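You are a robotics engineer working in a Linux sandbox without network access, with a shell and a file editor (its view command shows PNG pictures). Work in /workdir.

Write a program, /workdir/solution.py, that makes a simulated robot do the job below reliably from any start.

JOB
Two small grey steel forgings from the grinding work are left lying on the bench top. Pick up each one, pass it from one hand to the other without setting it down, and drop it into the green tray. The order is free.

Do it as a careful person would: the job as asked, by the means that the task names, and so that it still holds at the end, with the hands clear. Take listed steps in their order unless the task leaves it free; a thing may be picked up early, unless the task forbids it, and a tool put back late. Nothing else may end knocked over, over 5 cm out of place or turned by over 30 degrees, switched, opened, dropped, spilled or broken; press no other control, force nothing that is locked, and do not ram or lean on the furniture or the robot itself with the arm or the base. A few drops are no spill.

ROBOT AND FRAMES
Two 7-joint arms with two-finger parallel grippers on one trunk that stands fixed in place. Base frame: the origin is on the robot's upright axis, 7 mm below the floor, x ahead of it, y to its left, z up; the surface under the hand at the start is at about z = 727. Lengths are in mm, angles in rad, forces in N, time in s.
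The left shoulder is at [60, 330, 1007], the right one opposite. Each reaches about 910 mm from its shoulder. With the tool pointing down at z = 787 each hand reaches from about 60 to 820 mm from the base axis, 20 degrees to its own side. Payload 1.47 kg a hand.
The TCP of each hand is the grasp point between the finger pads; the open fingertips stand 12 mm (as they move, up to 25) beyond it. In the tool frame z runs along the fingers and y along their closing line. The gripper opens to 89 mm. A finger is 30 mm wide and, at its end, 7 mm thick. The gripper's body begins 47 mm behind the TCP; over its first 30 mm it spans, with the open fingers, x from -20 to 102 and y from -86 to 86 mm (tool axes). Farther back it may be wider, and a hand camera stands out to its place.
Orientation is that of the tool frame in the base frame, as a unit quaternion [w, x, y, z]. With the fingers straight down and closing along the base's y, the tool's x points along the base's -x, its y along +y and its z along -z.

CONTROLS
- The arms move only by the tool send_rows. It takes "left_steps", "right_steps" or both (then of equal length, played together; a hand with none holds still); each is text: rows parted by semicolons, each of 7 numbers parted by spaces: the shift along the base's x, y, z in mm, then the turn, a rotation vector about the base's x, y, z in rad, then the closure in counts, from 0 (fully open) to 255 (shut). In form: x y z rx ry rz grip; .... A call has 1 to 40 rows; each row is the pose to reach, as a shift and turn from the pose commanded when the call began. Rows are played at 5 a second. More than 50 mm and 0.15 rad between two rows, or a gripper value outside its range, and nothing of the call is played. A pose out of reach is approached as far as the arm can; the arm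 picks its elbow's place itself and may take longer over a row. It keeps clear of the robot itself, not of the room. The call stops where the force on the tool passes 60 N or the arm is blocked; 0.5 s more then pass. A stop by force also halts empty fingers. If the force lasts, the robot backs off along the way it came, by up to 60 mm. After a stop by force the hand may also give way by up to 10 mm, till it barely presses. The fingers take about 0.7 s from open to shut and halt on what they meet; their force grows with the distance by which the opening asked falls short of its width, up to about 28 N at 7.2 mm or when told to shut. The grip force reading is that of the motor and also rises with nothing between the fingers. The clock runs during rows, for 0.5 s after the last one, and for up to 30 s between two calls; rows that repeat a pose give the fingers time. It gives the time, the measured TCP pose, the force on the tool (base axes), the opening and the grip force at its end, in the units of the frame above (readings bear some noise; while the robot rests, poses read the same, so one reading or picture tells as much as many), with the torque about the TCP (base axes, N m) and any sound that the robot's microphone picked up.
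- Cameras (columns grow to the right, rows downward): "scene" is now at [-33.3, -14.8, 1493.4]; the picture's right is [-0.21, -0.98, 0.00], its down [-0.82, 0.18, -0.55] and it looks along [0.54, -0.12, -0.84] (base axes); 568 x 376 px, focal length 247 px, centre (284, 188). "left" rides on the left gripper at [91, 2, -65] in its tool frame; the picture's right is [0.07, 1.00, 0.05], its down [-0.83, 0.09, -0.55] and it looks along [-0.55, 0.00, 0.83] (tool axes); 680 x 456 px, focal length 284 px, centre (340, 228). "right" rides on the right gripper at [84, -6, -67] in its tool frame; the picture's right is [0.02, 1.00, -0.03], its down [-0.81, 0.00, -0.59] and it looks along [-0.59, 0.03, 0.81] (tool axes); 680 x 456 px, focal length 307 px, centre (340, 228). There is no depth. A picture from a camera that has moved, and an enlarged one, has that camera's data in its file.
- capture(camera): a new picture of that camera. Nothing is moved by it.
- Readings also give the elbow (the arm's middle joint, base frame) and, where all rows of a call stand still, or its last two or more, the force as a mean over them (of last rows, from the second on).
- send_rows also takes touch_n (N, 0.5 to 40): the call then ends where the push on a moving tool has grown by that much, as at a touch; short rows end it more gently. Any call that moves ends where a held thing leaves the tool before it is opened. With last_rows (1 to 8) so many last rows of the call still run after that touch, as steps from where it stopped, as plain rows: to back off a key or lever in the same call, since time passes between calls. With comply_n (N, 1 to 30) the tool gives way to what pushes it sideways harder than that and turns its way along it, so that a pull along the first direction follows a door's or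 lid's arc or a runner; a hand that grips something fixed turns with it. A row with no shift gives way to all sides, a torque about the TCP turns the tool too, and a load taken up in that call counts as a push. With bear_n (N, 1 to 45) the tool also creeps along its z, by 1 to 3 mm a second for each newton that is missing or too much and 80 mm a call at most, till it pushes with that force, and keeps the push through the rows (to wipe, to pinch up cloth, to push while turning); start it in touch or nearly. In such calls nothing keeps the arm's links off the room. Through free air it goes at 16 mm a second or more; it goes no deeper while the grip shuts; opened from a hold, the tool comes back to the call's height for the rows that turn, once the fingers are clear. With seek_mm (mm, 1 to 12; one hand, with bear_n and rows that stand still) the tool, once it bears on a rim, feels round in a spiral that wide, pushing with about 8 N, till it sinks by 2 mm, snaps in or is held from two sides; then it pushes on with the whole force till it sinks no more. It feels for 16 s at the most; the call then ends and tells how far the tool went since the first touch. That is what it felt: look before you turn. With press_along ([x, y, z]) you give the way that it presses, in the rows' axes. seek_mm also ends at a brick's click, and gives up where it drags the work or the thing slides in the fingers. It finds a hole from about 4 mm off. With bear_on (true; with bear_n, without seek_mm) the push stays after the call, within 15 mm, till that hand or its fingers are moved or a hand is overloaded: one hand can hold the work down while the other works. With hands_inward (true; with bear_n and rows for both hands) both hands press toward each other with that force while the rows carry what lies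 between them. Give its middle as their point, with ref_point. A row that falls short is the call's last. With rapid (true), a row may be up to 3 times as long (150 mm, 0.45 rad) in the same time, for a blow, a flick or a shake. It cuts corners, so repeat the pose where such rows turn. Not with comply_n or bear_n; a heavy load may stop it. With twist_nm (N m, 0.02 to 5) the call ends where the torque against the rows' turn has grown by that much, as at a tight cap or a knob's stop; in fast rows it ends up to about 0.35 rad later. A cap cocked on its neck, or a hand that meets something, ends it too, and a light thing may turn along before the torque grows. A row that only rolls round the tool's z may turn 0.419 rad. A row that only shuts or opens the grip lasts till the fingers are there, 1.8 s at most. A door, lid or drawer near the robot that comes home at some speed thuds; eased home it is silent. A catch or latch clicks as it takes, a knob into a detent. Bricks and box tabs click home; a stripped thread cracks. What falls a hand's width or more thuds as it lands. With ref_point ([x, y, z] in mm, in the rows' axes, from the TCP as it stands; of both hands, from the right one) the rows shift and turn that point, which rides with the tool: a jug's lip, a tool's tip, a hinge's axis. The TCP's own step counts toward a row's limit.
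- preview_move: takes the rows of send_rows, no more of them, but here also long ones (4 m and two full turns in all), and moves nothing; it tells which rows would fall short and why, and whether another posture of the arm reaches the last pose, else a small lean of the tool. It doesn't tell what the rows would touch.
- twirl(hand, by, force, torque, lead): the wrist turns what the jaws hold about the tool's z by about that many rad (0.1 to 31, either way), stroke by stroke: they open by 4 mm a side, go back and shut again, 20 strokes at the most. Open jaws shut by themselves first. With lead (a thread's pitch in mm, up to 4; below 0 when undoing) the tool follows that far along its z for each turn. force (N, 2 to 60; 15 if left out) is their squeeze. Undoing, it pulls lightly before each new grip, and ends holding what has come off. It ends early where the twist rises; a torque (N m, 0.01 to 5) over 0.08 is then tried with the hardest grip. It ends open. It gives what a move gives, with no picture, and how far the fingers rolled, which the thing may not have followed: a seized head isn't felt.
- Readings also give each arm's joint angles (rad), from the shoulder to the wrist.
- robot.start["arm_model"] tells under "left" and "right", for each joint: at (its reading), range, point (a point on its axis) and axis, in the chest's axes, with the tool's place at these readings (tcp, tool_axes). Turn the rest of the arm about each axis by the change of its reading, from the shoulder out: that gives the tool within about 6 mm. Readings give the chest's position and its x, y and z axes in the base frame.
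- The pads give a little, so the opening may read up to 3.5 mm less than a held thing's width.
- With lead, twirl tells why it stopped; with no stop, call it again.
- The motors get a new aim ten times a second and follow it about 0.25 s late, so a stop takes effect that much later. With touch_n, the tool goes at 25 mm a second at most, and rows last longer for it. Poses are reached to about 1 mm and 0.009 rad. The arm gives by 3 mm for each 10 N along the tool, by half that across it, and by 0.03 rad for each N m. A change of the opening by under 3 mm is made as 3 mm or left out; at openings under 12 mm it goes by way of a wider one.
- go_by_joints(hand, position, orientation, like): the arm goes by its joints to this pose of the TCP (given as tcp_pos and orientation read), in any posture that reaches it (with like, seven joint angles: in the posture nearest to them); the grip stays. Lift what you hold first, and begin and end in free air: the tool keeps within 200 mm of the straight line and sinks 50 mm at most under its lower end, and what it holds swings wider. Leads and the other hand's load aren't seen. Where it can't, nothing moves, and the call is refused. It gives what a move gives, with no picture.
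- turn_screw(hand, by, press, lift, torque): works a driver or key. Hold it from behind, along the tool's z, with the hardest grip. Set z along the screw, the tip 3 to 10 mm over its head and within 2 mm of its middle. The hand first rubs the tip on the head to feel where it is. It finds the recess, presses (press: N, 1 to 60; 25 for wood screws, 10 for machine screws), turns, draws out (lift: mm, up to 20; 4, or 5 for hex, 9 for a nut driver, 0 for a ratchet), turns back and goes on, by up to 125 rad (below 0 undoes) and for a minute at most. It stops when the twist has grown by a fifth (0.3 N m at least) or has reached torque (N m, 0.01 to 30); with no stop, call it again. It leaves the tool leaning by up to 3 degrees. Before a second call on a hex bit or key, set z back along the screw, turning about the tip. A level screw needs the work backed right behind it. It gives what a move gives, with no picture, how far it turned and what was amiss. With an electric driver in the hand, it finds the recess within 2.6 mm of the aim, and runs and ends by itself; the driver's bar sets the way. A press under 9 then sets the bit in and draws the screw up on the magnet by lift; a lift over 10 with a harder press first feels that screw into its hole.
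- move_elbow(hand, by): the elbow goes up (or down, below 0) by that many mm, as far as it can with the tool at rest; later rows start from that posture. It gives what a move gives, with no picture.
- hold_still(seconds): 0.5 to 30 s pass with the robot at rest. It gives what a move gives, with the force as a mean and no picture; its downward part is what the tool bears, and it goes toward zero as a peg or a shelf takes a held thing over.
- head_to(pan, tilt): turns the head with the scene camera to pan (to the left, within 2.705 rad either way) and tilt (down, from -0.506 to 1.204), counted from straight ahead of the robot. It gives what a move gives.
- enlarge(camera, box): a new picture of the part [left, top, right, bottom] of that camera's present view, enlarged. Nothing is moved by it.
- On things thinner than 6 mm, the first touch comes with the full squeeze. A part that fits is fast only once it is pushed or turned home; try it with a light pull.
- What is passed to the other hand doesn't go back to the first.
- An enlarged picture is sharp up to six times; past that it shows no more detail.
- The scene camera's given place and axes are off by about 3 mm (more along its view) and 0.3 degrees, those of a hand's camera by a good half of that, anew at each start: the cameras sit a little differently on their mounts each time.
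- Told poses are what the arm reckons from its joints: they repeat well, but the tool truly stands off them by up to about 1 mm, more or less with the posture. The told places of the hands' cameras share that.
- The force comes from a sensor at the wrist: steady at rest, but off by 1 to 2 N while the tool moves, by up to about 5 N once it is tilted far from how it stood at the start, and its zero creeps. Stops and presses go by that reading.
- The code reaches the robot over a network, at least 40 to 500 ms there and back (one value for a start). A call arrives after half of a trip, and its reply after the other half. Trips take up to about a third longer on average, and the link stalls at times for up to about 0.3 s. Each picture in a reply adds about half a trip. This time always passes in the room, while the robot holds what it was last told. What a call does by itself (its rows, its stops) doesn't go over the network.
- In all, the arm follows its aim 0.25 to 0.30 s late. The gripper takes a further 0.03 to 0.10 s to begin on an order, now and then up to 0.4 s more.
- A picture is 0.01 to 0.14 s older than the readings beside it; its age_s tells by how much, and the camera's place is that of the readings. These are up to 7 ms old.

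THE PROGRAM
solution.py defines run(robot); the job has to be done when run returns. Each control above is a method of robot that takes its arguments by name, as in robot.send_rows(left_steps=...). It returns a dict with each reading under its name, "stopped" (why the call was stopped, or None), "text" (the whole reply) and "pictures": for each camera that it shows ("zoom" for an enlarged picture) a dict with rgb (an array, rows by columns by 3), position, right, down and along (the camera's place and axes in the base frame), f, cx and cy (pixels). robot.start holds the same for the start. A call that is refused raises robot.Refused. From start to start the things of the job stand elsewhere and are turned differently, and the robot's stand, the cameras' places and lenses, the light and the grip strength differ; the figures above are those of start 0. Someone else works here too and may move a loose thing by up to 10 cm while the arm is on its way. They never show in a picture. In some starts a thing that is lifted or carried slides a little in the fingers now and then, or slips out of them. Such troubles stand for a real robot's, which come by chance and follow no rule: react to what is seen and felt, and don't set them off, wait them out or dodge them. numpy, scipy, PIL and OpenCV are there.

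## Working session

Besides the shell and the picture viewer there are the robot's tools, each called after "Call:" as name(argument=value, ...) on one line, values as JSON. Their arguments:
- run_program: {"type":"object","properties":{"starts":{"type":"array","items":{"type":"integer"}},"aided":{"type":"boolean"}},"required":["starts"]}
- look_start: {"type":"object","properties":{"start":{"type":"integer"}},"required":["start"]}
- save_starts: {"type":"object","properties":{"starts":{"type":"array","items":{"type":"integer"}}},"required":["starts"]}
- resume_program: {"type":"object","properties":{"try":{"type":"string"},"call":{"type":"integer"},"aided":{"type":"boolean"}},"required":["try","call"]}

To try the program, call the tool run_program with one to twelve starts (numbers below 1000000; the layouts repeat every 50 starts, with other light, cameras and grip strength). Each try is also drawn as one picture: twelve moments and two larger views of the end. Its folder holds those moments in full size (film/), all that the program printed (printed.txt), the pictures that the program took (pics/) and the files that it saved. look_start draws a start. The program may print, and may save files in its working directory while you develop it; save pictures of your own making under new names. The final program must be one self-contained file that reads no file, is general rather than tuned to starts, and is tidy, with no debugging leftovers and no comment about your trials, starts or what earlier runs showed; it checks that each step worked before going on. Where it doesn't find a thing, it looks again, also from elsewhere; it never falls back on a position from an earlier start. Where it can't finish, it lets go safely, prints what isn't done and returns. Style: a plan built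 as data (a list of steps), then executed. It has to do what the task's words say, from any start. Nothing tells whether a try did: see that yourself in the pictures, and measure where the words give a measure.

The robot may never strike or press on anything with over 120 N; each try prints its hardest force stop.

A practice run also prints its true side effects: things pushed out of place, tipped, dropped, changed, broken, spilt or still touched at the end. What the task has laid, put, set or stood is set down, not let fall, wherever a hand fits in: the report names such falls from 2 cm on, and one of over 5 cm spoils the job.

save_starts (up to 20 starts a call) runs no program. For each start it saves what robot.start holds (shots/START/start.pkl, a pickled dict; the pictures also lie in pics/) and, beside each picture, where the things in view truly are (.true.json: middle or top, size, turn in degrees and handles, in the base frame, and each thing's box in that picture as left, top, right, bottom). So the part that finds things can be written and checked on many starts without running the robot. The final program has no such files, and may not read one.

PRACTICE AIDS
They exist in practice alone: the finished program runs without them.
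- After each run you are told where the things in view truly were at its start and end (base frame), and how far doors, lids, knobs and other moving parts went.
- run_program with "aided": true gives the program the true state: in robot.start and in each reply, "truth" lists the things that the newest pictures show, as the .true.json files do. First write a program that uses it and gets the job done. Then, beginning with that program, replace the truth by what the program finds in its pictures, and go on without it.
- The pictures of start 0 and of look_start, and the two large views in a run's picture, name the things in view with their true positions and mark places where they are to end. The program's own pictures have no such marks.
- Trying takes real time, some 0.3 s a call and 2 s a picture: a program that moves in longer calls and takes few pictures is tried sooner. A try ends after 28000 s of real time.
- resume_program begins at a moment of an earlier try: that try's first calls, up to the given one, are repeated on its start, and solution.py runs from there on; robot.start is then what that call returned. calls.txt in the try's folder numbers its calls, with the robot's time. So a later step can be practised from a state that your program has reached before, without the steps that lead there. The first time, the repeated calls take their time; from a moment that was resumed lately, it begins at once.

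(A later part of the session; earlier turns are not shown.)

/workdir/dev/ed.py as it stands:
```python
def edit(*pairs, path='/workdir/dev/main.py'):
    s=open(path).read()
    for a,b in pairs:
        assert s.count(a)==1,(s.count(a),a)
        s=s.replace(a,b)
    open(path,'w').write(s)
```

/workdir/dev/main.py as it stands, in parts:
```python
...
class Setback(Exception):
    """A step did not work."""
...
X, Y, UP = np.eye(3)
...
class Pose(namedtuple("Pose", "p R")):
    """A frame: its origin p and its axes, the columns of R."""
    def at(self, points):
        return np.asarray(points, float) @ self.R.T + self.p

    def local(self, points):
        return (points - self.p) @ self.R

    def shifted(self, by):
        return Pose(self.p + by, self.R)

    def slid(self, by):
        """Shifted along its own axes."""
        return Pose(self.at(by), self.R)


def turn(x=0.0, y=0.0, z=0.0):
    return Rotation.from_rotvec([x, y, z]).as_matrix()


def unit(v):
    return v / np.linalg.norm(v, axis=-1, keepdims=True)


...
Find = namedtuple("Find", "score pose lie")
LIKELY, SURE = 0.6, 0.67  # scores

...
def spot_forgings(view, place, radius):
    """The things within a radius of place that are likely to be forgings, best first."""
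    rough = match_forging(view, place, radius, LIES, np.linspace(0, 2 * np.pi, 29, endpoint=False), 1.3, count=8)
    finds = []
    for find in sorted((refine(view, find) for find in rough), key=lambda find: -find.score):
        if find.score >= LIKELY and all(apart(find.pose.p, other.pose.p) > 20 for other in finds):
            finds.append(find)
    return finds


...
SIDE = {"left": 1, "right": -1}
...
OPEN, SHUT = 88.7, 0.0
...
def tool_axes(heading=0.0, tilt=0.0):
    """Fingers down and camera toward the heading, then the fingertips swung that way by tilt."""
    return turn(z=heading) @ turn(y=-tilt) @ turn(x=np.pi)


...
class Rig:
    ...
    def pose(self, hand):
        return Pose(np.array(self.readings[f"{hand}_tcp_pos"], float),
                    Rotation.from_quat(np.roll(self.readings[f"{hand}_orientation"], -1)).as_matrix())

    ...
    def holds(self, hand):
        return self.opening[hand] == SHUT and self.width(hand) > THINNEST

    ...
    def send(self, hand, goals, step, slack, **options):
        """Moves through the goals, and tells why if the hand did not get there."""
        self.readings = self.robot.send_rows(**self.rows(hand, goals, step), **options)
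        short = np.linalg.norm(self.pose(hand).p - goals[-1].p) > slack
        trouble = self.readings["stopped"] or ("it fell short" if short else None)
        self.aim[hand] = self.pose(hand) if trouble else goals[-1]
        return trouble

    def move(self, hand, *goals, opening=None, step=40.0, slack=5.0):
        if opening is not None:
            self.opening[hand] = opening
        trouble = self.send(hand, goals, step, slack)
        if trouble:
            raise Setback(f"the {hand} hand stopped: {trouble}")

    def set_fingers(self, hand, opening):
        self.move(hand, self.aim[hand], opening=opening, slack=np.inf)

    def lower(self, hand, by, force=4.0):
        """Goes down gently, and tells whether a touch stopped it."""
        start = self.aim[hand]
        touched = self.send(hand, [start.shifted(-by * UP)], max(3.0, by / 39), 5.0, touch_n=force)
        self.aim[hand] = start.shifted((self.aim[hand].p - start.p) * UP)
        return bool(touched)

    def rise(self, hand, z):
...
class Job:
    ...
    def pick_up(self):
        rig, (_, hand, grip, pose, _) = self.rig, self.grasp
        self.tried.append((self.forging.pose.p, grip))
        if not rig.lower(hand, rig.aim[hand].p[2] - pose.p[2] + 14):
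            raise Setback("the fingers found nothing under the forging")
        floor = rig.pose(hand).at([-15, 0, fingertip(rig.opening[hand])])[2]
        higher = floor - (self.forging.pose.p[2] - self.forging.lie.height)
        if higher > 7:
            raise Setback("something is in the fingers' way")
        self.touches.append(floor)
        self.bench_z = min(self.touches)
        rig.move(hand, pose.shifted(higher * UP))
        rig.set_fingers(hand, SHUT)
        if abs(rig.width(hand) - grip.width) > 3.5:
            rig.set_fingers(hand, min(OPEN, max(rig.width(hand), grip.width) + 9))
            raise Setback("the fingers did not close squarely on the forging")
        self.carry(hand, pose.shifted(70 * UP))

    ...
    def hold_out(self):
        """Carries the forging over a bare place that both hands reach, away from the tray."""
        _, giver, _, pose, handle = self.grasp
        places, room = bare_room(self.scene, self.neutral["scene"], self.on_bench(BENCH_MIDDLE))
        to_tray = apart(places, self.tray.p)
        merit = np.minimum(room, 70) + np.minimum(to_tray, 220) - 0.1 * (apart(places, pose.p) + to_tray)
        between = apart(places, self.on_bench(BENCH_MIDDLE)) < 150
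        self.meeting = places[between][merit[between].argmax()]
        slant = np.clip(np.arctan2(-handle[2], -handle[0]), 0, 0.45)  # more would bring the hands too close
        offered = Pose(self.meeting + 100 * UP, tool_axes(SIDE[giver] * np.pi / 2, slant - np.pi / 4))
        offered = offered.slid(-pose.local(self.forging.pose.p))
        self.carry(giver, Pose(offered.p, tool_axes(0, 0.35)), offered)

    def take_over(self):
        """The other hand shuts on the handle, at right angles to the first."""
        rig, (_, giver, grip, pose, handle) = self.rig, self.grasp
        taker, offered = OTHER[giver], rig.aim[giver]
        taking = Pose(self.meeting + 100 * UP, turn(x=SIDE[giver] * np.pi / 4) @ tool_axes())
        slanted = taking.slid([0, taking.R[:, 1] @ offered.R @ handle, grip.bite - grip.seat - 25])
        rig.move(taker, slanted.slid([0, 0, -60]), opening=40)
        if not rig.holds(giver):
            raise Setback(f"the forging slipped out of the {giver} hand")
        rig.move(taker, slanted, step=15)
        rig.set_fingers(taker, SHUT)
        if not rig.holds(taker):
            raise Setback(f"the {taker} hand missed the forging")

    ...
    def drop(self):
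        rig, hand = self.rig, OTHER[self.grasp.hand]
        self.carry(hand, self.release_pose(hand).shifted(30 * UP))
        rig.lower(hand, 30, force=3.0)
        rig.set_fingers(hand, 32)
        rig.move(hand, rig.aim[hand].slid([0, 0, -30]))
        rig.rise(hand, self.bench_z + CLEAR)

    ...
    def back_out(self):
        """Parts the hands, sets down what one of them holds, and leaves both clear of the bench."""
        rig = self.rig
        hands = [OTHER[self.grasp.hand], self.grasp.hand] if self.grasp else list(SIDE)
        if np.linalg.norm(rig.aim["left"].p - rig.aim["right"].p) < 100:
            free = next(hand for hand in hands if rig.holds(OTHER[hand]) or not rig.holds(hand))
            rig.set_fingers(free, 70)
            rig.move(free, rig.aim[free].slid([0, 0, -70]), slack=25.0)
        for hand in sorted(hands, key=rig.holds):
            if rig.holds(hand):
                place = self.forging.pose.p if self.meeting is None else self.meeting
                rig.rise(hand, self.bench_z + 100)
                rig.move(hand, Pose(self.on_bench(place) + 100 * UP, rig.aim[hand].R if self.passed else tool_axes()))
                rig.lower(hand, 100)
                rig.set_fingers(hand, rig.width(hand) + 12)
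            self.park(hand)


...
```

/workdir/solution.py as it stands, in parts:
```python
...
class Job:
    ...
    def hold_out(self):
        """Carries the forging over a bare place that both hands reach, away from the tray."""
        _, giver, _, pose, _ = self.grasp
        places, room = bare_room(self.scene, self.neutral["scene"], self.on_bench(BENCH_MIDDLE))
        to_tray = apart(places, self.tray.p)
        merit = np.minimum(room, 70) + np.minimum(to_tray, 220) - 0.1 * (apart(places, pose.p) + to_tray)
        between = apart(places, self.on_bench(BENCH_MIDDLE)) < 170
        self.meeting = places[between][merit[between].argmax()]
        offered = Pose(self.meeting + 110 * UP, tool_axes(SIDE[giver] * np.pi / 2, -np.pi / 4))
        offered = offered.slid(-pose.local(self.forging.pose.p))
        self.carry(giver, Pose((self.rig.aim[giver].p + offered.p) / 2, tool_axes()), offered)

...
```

```bash
cd /workdir/dev && python - <<'E'
from ed import edit
edit(
("np.linspace(0, 2 * np.pi, 29, endpoint=False)","np.linspace(0, 2 * np.pi, 21, endpoint=False)"),
("LIKELY, SURE = 0.6, 0.67","LIKELY, SURE = 0.62, 0.69"),
('''        _, giver, _, pose, handle = self.grasp
''','''        _, giver, _, pose, _ = self.grasp
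'''),
('''        slant = np.clip(np.arctan2(-handle[2], -handle[0]), 0, 0.45)  # more would bring the hands too close
        offered = Pose(self.meeting + 100 * UP, tool_axes(SIDE[giver] * np.pi / 2, slant - np.pi / 4))
''','''        offered = Pose(self.meeting + 110 * UP, tool_axes(SIDE[giver] * np.pi / 2, -np.pi / 4))
'''),
('''        taking = Pose(self.meeting + 100 * UP, turn(x=SIDE[giver] * np.pi / 4) @ tool_axes())
        slanted = taking.slid([0, taking.R[:, 1] @ offered.R @ handle, grip.bite - grip.seat - 25])
        rig.move(taker, slanted.slid([0, 0, -60]), opening=40)
''','''        level = Pose(offered.at([grip.bite - 25, 0, pose.local(self.forging.pose.p)[2]]),
                     turn(x=SIDE[giver] * np.pi / 4) @ tool_axes())
        slanted = level.shifted(handle[2] * offered.R[:, 2])
        rig.move(taker, slanted.slid([0, 0, -60]), opening=50)
'''),
('''        if not rig.holds(taker):
            raise Setback(f"the {taker} hand missed''','''        if rig.holds(taker) and handle[2] < -4:
            # A handle that slants wedges the fingers: swing it into line with them and take it anew.
            # The arms give, so the stroke has to go well past that line.
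            rig.press(taker, offered.R @ ([-np.linalg.norm(handle), 0, 20] - handle), force=16.0)
            if rig.holds(giver):
                rig.move(taker, level, step=8, slack=np.inf)
                rig.set_fingers(taker, 26)
                rig.set_fingers(taker, SHUT)
        if not rig.holds(taker):
            raise Setback(f"the {taker} hand missed'''),
('''    def lower(self, hand, by, force=4.0):
        """Goes down gently, and tells whether a touch stopped it."""
        start = self.aim[hand]
        touched = self.send(hand, [start.shifted(-by * UP)], max(3.0, by / 39), 5.0, touch_n=force)
        self.aim[hand] = start.shifted((self.aim[hand].p - start.p) * UP)
        return bool(touched)
''','''    def press(self, hand, by, force=4.0):
        """Shifts slowly till it meets that force, and tells whether it did."""
        start = self.aim[hand]
        met = self.send(hand, [start.shifted(by)], max(3.0, np.linalg.norm(by) / 39), np.inf, touch_n=force)
        self.aim[hand] = start.shifted((self.aim[hand].p - start.p) @ unit(by) * unit(by))
        return bool(met)
'''),
("rig.lower(hand, rig.aim[hand].p[2] - pose.p[2] + 14)","rig.press(hand, pose.p - 14 * UP - rig.aim[hand].p)"),
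("rig.lower(hand, 30, force=3.0)","rig.press(hand, -30 * UP, force=3.0)"),
("rig.lower(hand, 100)","rig.press(hand, -100 * UP)"),
)
E
cd .. && cat dev/main.py dev/debug.py > solution.py
```

```text
(no output)
```

Call:
run_program(starts=[70,26,27,28,29,75], aided=true)

```text
start 70: the program ran to its end; ended at 176 s after 72 calls; force stops 0; side effects: none; picture: runs/011_start70/film.png
truly, at the start (base frame, mm): rocker forging middle [819.0, 163.0, 721.0], turned -49.0 degrees; green tray for ground parts middle [441.0, -85.0, 728.0], turned 97.0 degrees; rocker forging middle [786.0, 69.0, 721.0], turned 15.0 degrees; flat file middle [529.0, 166.0, 722.0], turned -111.0 degrees; taped finger guard middle [510.0, 350.0, 722.0], turned 13.0 degrees; left work glove middle [647.0, 240.0, 720.0]; blue tray for rough parts middle [589.0, -55.0, 728.0], turned -82.0 degrees; blackened wad of tape middle [700.0, 54.0, 722.0], turned -107.0 degrees; spanner middle [661.0, 394.0, 718.0], turned 10.0 degrees; taped finger guard middle [718.0, -106.0, 722.0], turned 17.0 degrees; taped finger guard middle [720.0, -45.0, 722.0], turned 117.0 degrees; right bench drawer middle [420.0, -12.0, 604.0], slid to 0.0 (shut 0.0, open 280.0); mobile phone middle [800.0, 278.0, 742.0], turned -101.0 degrees; blackened wad of tape middle [760.0, -135.0, 723.0], turned -84.0 degrees; orange tape roll middle [803.0, 302.0, 726.0], turned -84.0 degrees
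truly, at the end (base frame, mm): rocker forging middle [452.0, -132.0, 725.0], turned 86.0 degrees; green tray for ground parts middle [441.0, -85.0, 728.0], turned 97.0 degrees; rocker forging middle [443.0, -60.0, 725.0], turned 87.0 degrees; taped finger guard middle [510.0, 350.0, 722.0], turned 13.0 degrees; flat file middle [529.0, 166.0, 722.0], turned -111.0 degrees; spanner middle [661.0, 394.0, 718.0], turned 10.0 degrees; left bench drawer middle [361.0, 515.0, 604.0], slid to 0.0 (shut 0.0, open 280.0); left work glove middle [647.0, 240.0, 720.0]; folded lime sack middle [725.0, 537.0, 718.0], its own corners [[575.0, 593.0, 715.0], [575.0, 592.0, 716.0], [577.0, 592.0, 719.0], [578.0, 593.0, 721.0]], 26% lying open
truly, parts that move: right bench drawer slides from 0 (shut) to 280 (open) mm: 0 at the start, 0 to 0 on the way, 0 at the end; left bench drawer slides from 0 (shut) to 280 (open) mm: 0 at the start, 0 to 0 on the way, 0 at the end; phone side key slides from 0 (shut) to 1 (open) mm: -0 at the start, -0 to -0 on the way, -0 at the end

start 26: the program ran to its end; ended at 182 s after 68 calls; force stops 0; side effects: none; picture: runs/011_start26/film.png
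truly, at the start (base frame, mm): rocker forging middle [772.0, 157.0, 737.0], turned -54.0 degrees; green tray for ground parts middle [385.0, -83.0, 743.0], turned 86.0 degrees; rocker forging middle [730.0, 53.0, 737.0], turned 10.0 degrees; flat file middle [474.0, 253.0, 737.0], turned -90.0 degrees; blue tray for rough parts middle [532.0, -37.0, 743.0], turned -88.0 degrees; taped finger guard middle [526.0, 337.0, 737.0], turned -10.0 degrees; left work glove middle [606.0, 236.0, 735.0]; taped finger guard middle [645.0, -124.0, 737.0], turned 47.0 degrees; taped finger guard middle [622.0, -46.0, 737.0], turned 92.0 degrees; blackened wad of tape middle [638.0, 88.0, 737.0], turned -50.0 degrees; blackened wad of tape middle [687.0, -147.0, 738.0], turned -88.0 degrees; spanner middle [602.0, 383.0, 733.0], turned -5.0 degrees; right work glove middle [732.0, -234.0, 735.0]; taped finger guard middle [709.0, -46.0, 737.0], turned -41.0 degrees
truly, at the end (base frame, mm): rocker forging middle [382.0, -125.0, 741.0], turned 93.0 degrees; green tray for ground parts middle [385.0, -83.0, 743.0], turned 86.0 degrees; rocker forging middle [393.0, -46.0, 741.0], turned 81.0 degrees; flat file middle [474.0, 253.0, 737.0], turned -90.0 degrees; taped finger guard middle [526.0, 337.0, 737.0], turned -10.0 degrees; spanner middle [602.0, 383.0, 733.0], turned -5.0 degrees; left work glove middle [606.0, 236.0, 735.0]; left bench drawer middle [344.0, 533.0, 619.0], slid to 0.0 (shut 0.0, open 280.0); folded lime sack middle [709.0, 525.0, 733.0], its own corners [[564.0, 593.0, 730.0], [564.0, 592.0, 731.0], [566.0, 592.0, 734.0], [567.0, 593.0, 736.0]], 26% lying open; right work glove middle [732.0, -234.0, 735.0]; mobile phone middle [762.0, 261.0, 757.0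], turned -106.0 degrees; orange tape roll middle [767.0, 284.0, 741.0], turned -88.0 degrees; taped finger guard middle [645.0, -124.0, 737.0], turned 47.0 degrees; blackened wad of tape middle [687.0, -147.0, 738.0], turned -88.0 degrees; phone side key middle [762.0, 221.0, 758.0], slid to -0.0 (shut 0.0, open 1.0)
truly, parts that move: left bench drawer slides from 0 (shut) to 280 (open) mm: 0 at the start, 0 to 0 on the way, 0 at the end; phone side key slides from 0 (shut) to 1 (open) mm: -0 at the start, -0 to -0 on the way, -0 at the end; right bench drawer slides from 0 (shut) to 280 (open) mm: 0 at the start, 0 to 0 on the way, 0 at the end

start 27: the program ran to its end; ended at 252 s after 97 calls; force stops 0; side effects: none; picture: runs/011_start27/film.png
truly, at the start (base frame, mm): rocker forging middle [778.0, 38.0, 721.0], turned -42.0 degrees; green tray for ground parts middle [338.0, -119.0, 727.0], turned 150.0 degrees; rocker forging middle [734.0, -44.0, 721.0], turned 7.0 degrees; flat file middle [485.0, 132.0, 721.0], turned -70.0 degrees; taped finger guard middle [518.0, 232.0, 721.0], turned 27.0 degrees; blackened wad of tape middle [579.0, 19.0, 721.0], turned -132.0 degrees; left work glove middle [622.0, 147.0, 719.0]; blue tray for rough parts middle [530.0, -120.0, 727.0], turned -92.0 degrees; taped finger guard middle [629.0, -151.0, 721.0], turned 74.0 degrees; spanner middle [639.0, 301.0, 717.0], turned 3.0 degrees; taped finger guard middle [654.0, -200.0, 721.0], turned 18.0 degrees; taped finger guard middle [686.0, -142.0, 721.0], turned -132.0 degrees; blackened wad of tape middle [678.0, -241.0, 722.0], turned -92.0 degrees; mobile phone middle [780.0, 161.0, 741.0], turned -110.0 degrees; orange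 tape roll middle [786.0, 184.0, 725.0], turned -92.0 degrees
truly, at the end (base frame, mm): rocker forging middle [303.0, -101.0, 725.0], turned -94.0 degrees; green tray for ground parts middle [338.0, -119.0, 727.0], turned 150.0 degrees; rocker forging middle [367.0, -136.0, 725.0], turned -98.0 degrees; taped finger guard middle [518.0, 232.0, 721.0], turned 27.0 degrees; flat file middle [485.0, 132.0, 721.0], turned -70.0 degrees; spanner middle [639.0, 301.0, 717.0], turned 3.0 degrees; left bench drawer middle [381.0, 461.0, 603.0], slid to 0.0 (shut 0.0, open 280.0); right work glove middle [716.0, -331.0, 719.0]; blackened wad of tape middle [678.0, -241.0, 722.0], turned -92.0 degrees; folded lime sack middle [744.0, 429.0, 717.0], its own corners [[604.0, 506.0, 714.0], [604.0, 505.0, 715.0], [606.0, 504.0, 718.0], [608.0, 506.0, 720.0]], 26% lying open; taped finger guard middle [654.0, -200.0, 721.0], turned 18.0 degrees; blue tray for rough parts middle [530.0, -120.0, 727.0], turned -92.0 degrees; taped finger guard middle [629.0, -151.0, 721.0], turned 74.0 degrees; left work glove middle [622.0, 147.0, 719.0]
truly, parts that move: left bench drawer slides from 0 (shut) to 280 (open) mm: 0 at the start, 0 to 0 on the way, 0 at the end; phone side key slides from 0 (shut) to 1 (open) mm: -0 at the start, -0 to -0 on the way, -0 at the end; right bench drawer slides from 0 (shut) to 280 (open) mm: 0 at the start, 0 to 0 on the way, 0 at the end
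Setback: the left hand stopped: it fell short

start 28: the program ran to its end; ended at 185 s after 72 calls; force stops 0; side effects: none; picture: runs/011_start28/film.png
truly, at the start (base frame, mm): rocker forging middle [789.0, 68.0, 734.0], turned -25.0 degrees; green tray for ground parts middle [327.0, 28.0, 740.0], turned -149.0 degrees; rocker forging middle [738.0, -34.0, 734.0], turned 4.0 degrees; taped finger guard middle [663.0, -173.0, 734.0], turned -10.0 degrees; blackened wad of tape middle [671.0, -228.0, 735.0], turned -95.0 degrees; taped finger guard middle [645.0, -104.0, 734.0], turned 116.0 degrees; blue tray for rough parts middle [530.0, -100.0, 740.0], turned -95.0 degrees; taped finger guard middle [723.0, -145.0, 734.0], turned -128.0 degrees; right work glove middle [705.0, -320.0, 733.0]; flat file middle [469.0, 168.0, 734.0], turned -72.0 degrees; blackened wad of tape middle [652.0, 26.0, 734.0], turned -113.0 degrees; taped finger guard middle [534.0, 287.0, 734.0], turned -14.0 degrees; left work glove middle [636.0, 162.0, 733.0]; spanner middle [671.0, 320.0, 730.0], turned -4.0 degrees
truly, at the end (base frame, mm): rocker forging middle [360.0, 53.0, 738.0], turned 84.0 degrees; green tray for ground parts middle [327.0, 28.0, 740.0], turned -149.0 degrees; rocker forging middle [291.0, 8.0, 738.0], turned -94.0 degrees; taped finger guard middle [534.0, 287.0, 734.0], turned -14.0 degrees; flat file middle [469.0, 168.0, 734.0], turned -72.0 degrees; left bench drawer middle [412.0, 489.0, 616.0], slid to 0.0 (shut 0.0, open 280.0); spanner middle [671.0, 320.0, 730.0], turned -4.0 degrees; right work glove middle [705.0, -320.0, 733.0]; blackened wad of tape middle [671.0, -228.0, 735.0], turned -95.0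 degrees; left work glove middle [636.0, 162.0, 733.0]; folded lime sack middle [773.0, 437.0, 730.0], its own corners [[638.0, 521.0, 727.0], [637.0, 520.0, 729.0], [639.0, 520.0, 731.0], [641.0, 521.0, 733.0]], 26% lying open; blue tray for rough parts middle [530.0, -100.0, 740.0], turned -95.0 degrees; taped finger guard middle [663.0, -173.0, 734.0], turned -10.0 degrees
truly, parts that move: left bench drawer slides from 0 (shut) to 280 (open) mm: 0 at the start, 0 to 0 on the way, 0 at the end; phone side key slides from 0 (shut) to 1 (open) mm: -0 at the start, -0 to -0 on the way, -0 at the end; right bench drawer slides from 0 (shut) to 280 (open) mm: 0 at the start, 0 to 0 on the way, 0 at the end; red stop button on the bench box slides from 0 (shut) to 4 (open) mm: -0 at the start, -0 to -0 on the way, -0 at the end

start 29: the program ran to its end; ended at 238 s after 99 calls; force stops 0; side effects: none; picture: runs/011_start29/film.png
truly, at the start (base frame, mm): rocker forging middle [793.0, 83.0, 727.0], turned -43.0 degrees; green tray for ground parts middle [335.0, -253.0, 734.0], turned -168.0 degrees; rocker forging middle [758.0, -3.0, 727.0], turned 4.0 degrees; flat file middle [517.0, 199.0, 727.0], turned -65.0 degrees; taped finger guard middle [540.0, 328.0, 728.0], turned -58.0 degrees; blackened wad of tape middle [694.0, -198.0, 729.0], turned -95.0 degrees; right work glove middle [729.0, -290.0, 726.0]; left work glove middle [654.0, 191.0, 726.0]; blue tray for rough parts middle [516.0, -53.0, 734.0], turned -120.0 degrees; taped finger guard middle [648.0, -90.0, 728.0], turned 84.0 degrees; taped finger guard middle [694.0, -131.0, 728.0], turned 34.0 degrees; blackened wad of tape middle [665.0, 27.0, 728.0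], turned -59.0 degrees; taped finger guard middle [729.0, -77.0, 728.0], turned -20.0 degrees; spanner middle [677.0, 345.0, 723.0], turned 1.0 degrees
truly, at the end (base frame, mm): rocker forging middle [294.0, -263.0, 731.0], turned 83.0 degrees; green tray for ground parts middle [335.0, -253.0, 734.0], turned -168.0 degrees; rocker forging middle [370.0, -250.0, 731.0], turned 84.0 degrees; taped finger guard middle [540.0, 328.0, 728.0], turned -58.0 degrees; flat file middle [517.0, 199.0, 727.0], turned -65.0 degrees; spanner middle [677.0, 345.0, 723.0], turned 1.0 degrees; left bench drawer middle [426.0, 515.0, 610.0], slid to 0.0 (shut 0.0, open 280.0); right work glove middle [729.0, -290.0, 726.0]; left work glove middle [654.0, 191.0, 726.0]; blackened wad of tape middle [694.0, -198.0, 729.0], turned -95.0 degrees; folded lime sack middle [787.0, 468.0, 724.0], its own corners [[651.0, 551.0, 720.0], [650.0, 550.0, 722.0], [652.0, 549.0, 725.0], [654.0, 551.0, 727.0]], 26% lying open
truly, parts that move: left bench drawer slides from 0 (shut) to 280 (open) mm: 0 at the start, 0 to 0 on the way, 0 at the end; phone side key slides from 0 (shut) to 1 (open) mm: -0 at the start, -0 to -0 on the way, -0 at the end; right bench drawer slides from 0 (shut) to 280 (open) mm: 0 at the start, 0 to 0 on the way, 0 at the end
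Setback: the right hand stopped: it fell short

start 75: the program ran to its end; ended at 342 s after 142 calls; force stops 0; side effects: none; picture: runs/011_start75/film.png
truly, at the start (base frame, mm): rocker forging middle [789.0, 94.0, 718.0], turned -54.0 degrees; green tray for ground parts middle [323.0, -148.0, 724.0], turned 145.0 degrees; rocker forging middle [749.0, -15.0, 718.0], turned 9.0 degrees; blackened wad of tape middle [701.0, -215.0, 719.0], turned -90.0 degrees; taped finger guard middle [676.0, -175.0, 718.0], turned 20.0 degrees; right work glove middle [743.0, -303.0, 717.0]; taped finger guard middle [659.0, -103.0, 718.0], turned 115.0 degrees; blue tray for rough parts middle [527.0, -101.0, 724.0], turned -91.0 degrees; taped finger guard middle [747.0, -134.0, 718.0], turned -118.0 degrees; flat file middle [486.0, 188.0, 718.0], turned -64.0 degrees; taped finger guard middle [551.0, 252.0, 718.0], turned 23.0 degrees; left work glove middle [629.0, 170.0, 717.0]; blackened wad of tape middle [669.0, 17.0, 718.0], turned -99.0 degrees; spanner middle [631.0, 329.0, 714.0], turned -1.0 degrees
truly, at the end (base frame, mm): rocker forging middle [361.0, -166.0, 722.0], turned 84.0 degrees; green tray for ground parts middle [324.0, -148.0, 724.0], turned 145.0 degrees; rocker forging middle [280.0, -118.0, 722.0], turned 82.0 degrees; flat file middle [484.0, 189.0, 718.0], turned -64.0 degrees; taped finger guard middle [551.0, 252.0, 718.0], turned 23.0 degrees; spanner middle [631.0, 329.0, 714.0], turned -1.0 degrees; left bench drawer middle [375.0, 475.0, 601.0], slid to 0.0 (shut 0.0, open 280.0); folded lime sack middle [739.0, 457.0, 714.0], its own corners [[596.0, 529.0, 711.0], [596.0, 527.0, 713.0],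 [598.0, 527.0, 715.0], [599.0, 529.0, 718.0]], 26% lying open; left work glove middle [629.0, 170.0, 717.0]; right work glove middle [743.0, -303.0, 717.0]; blue tray for rough parts middle [527.0, -101.0, 724.0], turned -91.0 degrees; blackened wad of tape middle [701.0, -215.0, 719.0], turned -90.0 degrees; taped finger guard middle [676.0, -175.0, 718.0], turned 20.0 degrees
truly, parts that move: left bench drawer slides from 0 (shut) to 280 (open) mm: 0 at the start, 0 to 0 on the way, 0 at the end; phone side key slides from 0 (shut) to 1 (open) mm: -0 at the start, -0 to -0 on the way, -0 at the end; right bench drawer slides from 0 (shut) to 280 (open) mm: 0 at the start, 0 to 0 on the way, 0 at the end
Setback: the right hand stopped: it fell short
Setback: the forging is no longer where it was
Setback: the forging is no longer where it was
Setback: the forging is no longer where it was
```

```bash
cd /workdir && python dev/brief.py runs/011_*
```

```text
011_start26 
    (.86F .78F) (.88F .80F) (.89F .73F) r(.80F) L26 t0.10 dz0.6 h[-7 0 19] w13.3/1N w11.2/12N w11.2/2N w11.2/1N c[-0 -0 35] T(.89F) 
    (.78F) (.87F) (.77F) r(.84F) L26 t0.17 dz-0.1 h[-6 0 19] w13.3/1N c[-0 -1 36] T(.89F .84F)
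011_start27 
    (.86F .83F) (.81F .81F) (.82F .77F) r(.87F) R26 t0.15 dz3.9 h[-10 0 19] w13.0/2N c[-2 -0 34] T(.80F .62s) 
    (.81F) (.91F) (.89F) r(.91F) L26 t0.33 dz0.1 h[-9 0 21] w16.9/0N w11.2/2N w11.2/3N w11.2/2N 
   !! let_go Setback: the left hand stopped: it fell short 
    (.86F) (.83F) r(.83F) L26 t0.10 dz1.5 h[-10 0 19] w11.2/2N w10.4/14N w10.1/0N w10.1/0N c[0 1 34] T(.82F .81F)
011_start28 
    (.82F .81F) (.87F .81F) (.85F .71F) r(.83F) L26 t0.30 dz-1.1 h[-8 1 20] w12.7/2N w11.3/12N w11.3/3N w10.8/1N c[1 0 34] T(.89F) 
    (.81F) (.86F) (.87F) r(.81F) R26 t0.15 dz3.2 h[-7 0 19] w13.2/1N w11.3/14N w11.3/2N w11.3/0N c[-0 0 36] T(.87F .82F)
011_start29 
    (.84F .79F .66S .65S) (.87F .76F) (.88F .83F) r(.84F) R26 t0.33 dz0.8 h[-11 -0 19] w14.8/2N w11.2/2N w11.2/5N w11.2/4N 
   !! let_go Setback: the right hand stopped: it fell short 
    (.75F) (.80F) r(.73F) R26 t0.10 dz1.1 h[-9 0 19] w9.7/1N c[1 -0 34] T(.86F .65S) 
    (.79F .66S .65S) (.90F) (.80F) r(.89F) L26 t0.35 dz0.3 h[-8 0 19] w13.6/3N w11.2/18N w11.2/4N w11.2/0N c[1 -0 36] T(.88F .83F)
011_start70 
    (.82F .75F) (.88F .83F) (.86F .79F) r(.87F) L26 t0.35 dz-1.6 h[-10 -0 23] w16.8/2N w11.9/11N w11.6/3N w11.6/1N c[0 1 32] T(.87F) 
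    (.75F) (.90F) (.88F) r(.85F) L26 t0.40 dz3.2 h[-12 0 22] w17.7/2N w12.5/11N w12.5/3N w12.5/0N c[0 1 33] T(.88F .87F)
011_start75 
    (.83F .80F) (.84F .82F) (.87F .82F) r(.88F) R26 t0.25 dz-4.8 h[-11 -0 19] w16.4/0N w11.2/2N w11.2/3N w11.2/3N 
   !! let_go Setback: the right hand stopped: it fell short 
    (.79F) (.73F) r(.77F) 
   !! reach_for_forging Setback: the forging is no longer where it was 
    (.79F) (.63F) (.79F) r(.78F) 
   !! reach_for_forging Setback: the forging is no longer where it was 
    (.79F) (.73F) r(.76F) 
   !! reach_for_forging Setback: the forging is no longer where it was 
    (.80F) (.64F) (.80F) r(.76F) R26 t0.10 dz-3.5 h[-11 0 19] w10.0/1N c[1 -1 31] T(.86F) 
    (.78F) (.90F) (.89F) r(.89F) L26 t0.33 dz-1.8 h[-6 -0 24] w15.2/2N w11.6/11N w11.6/3N w11.6/2N c[-0 1 38] T(.87F .86F)
```

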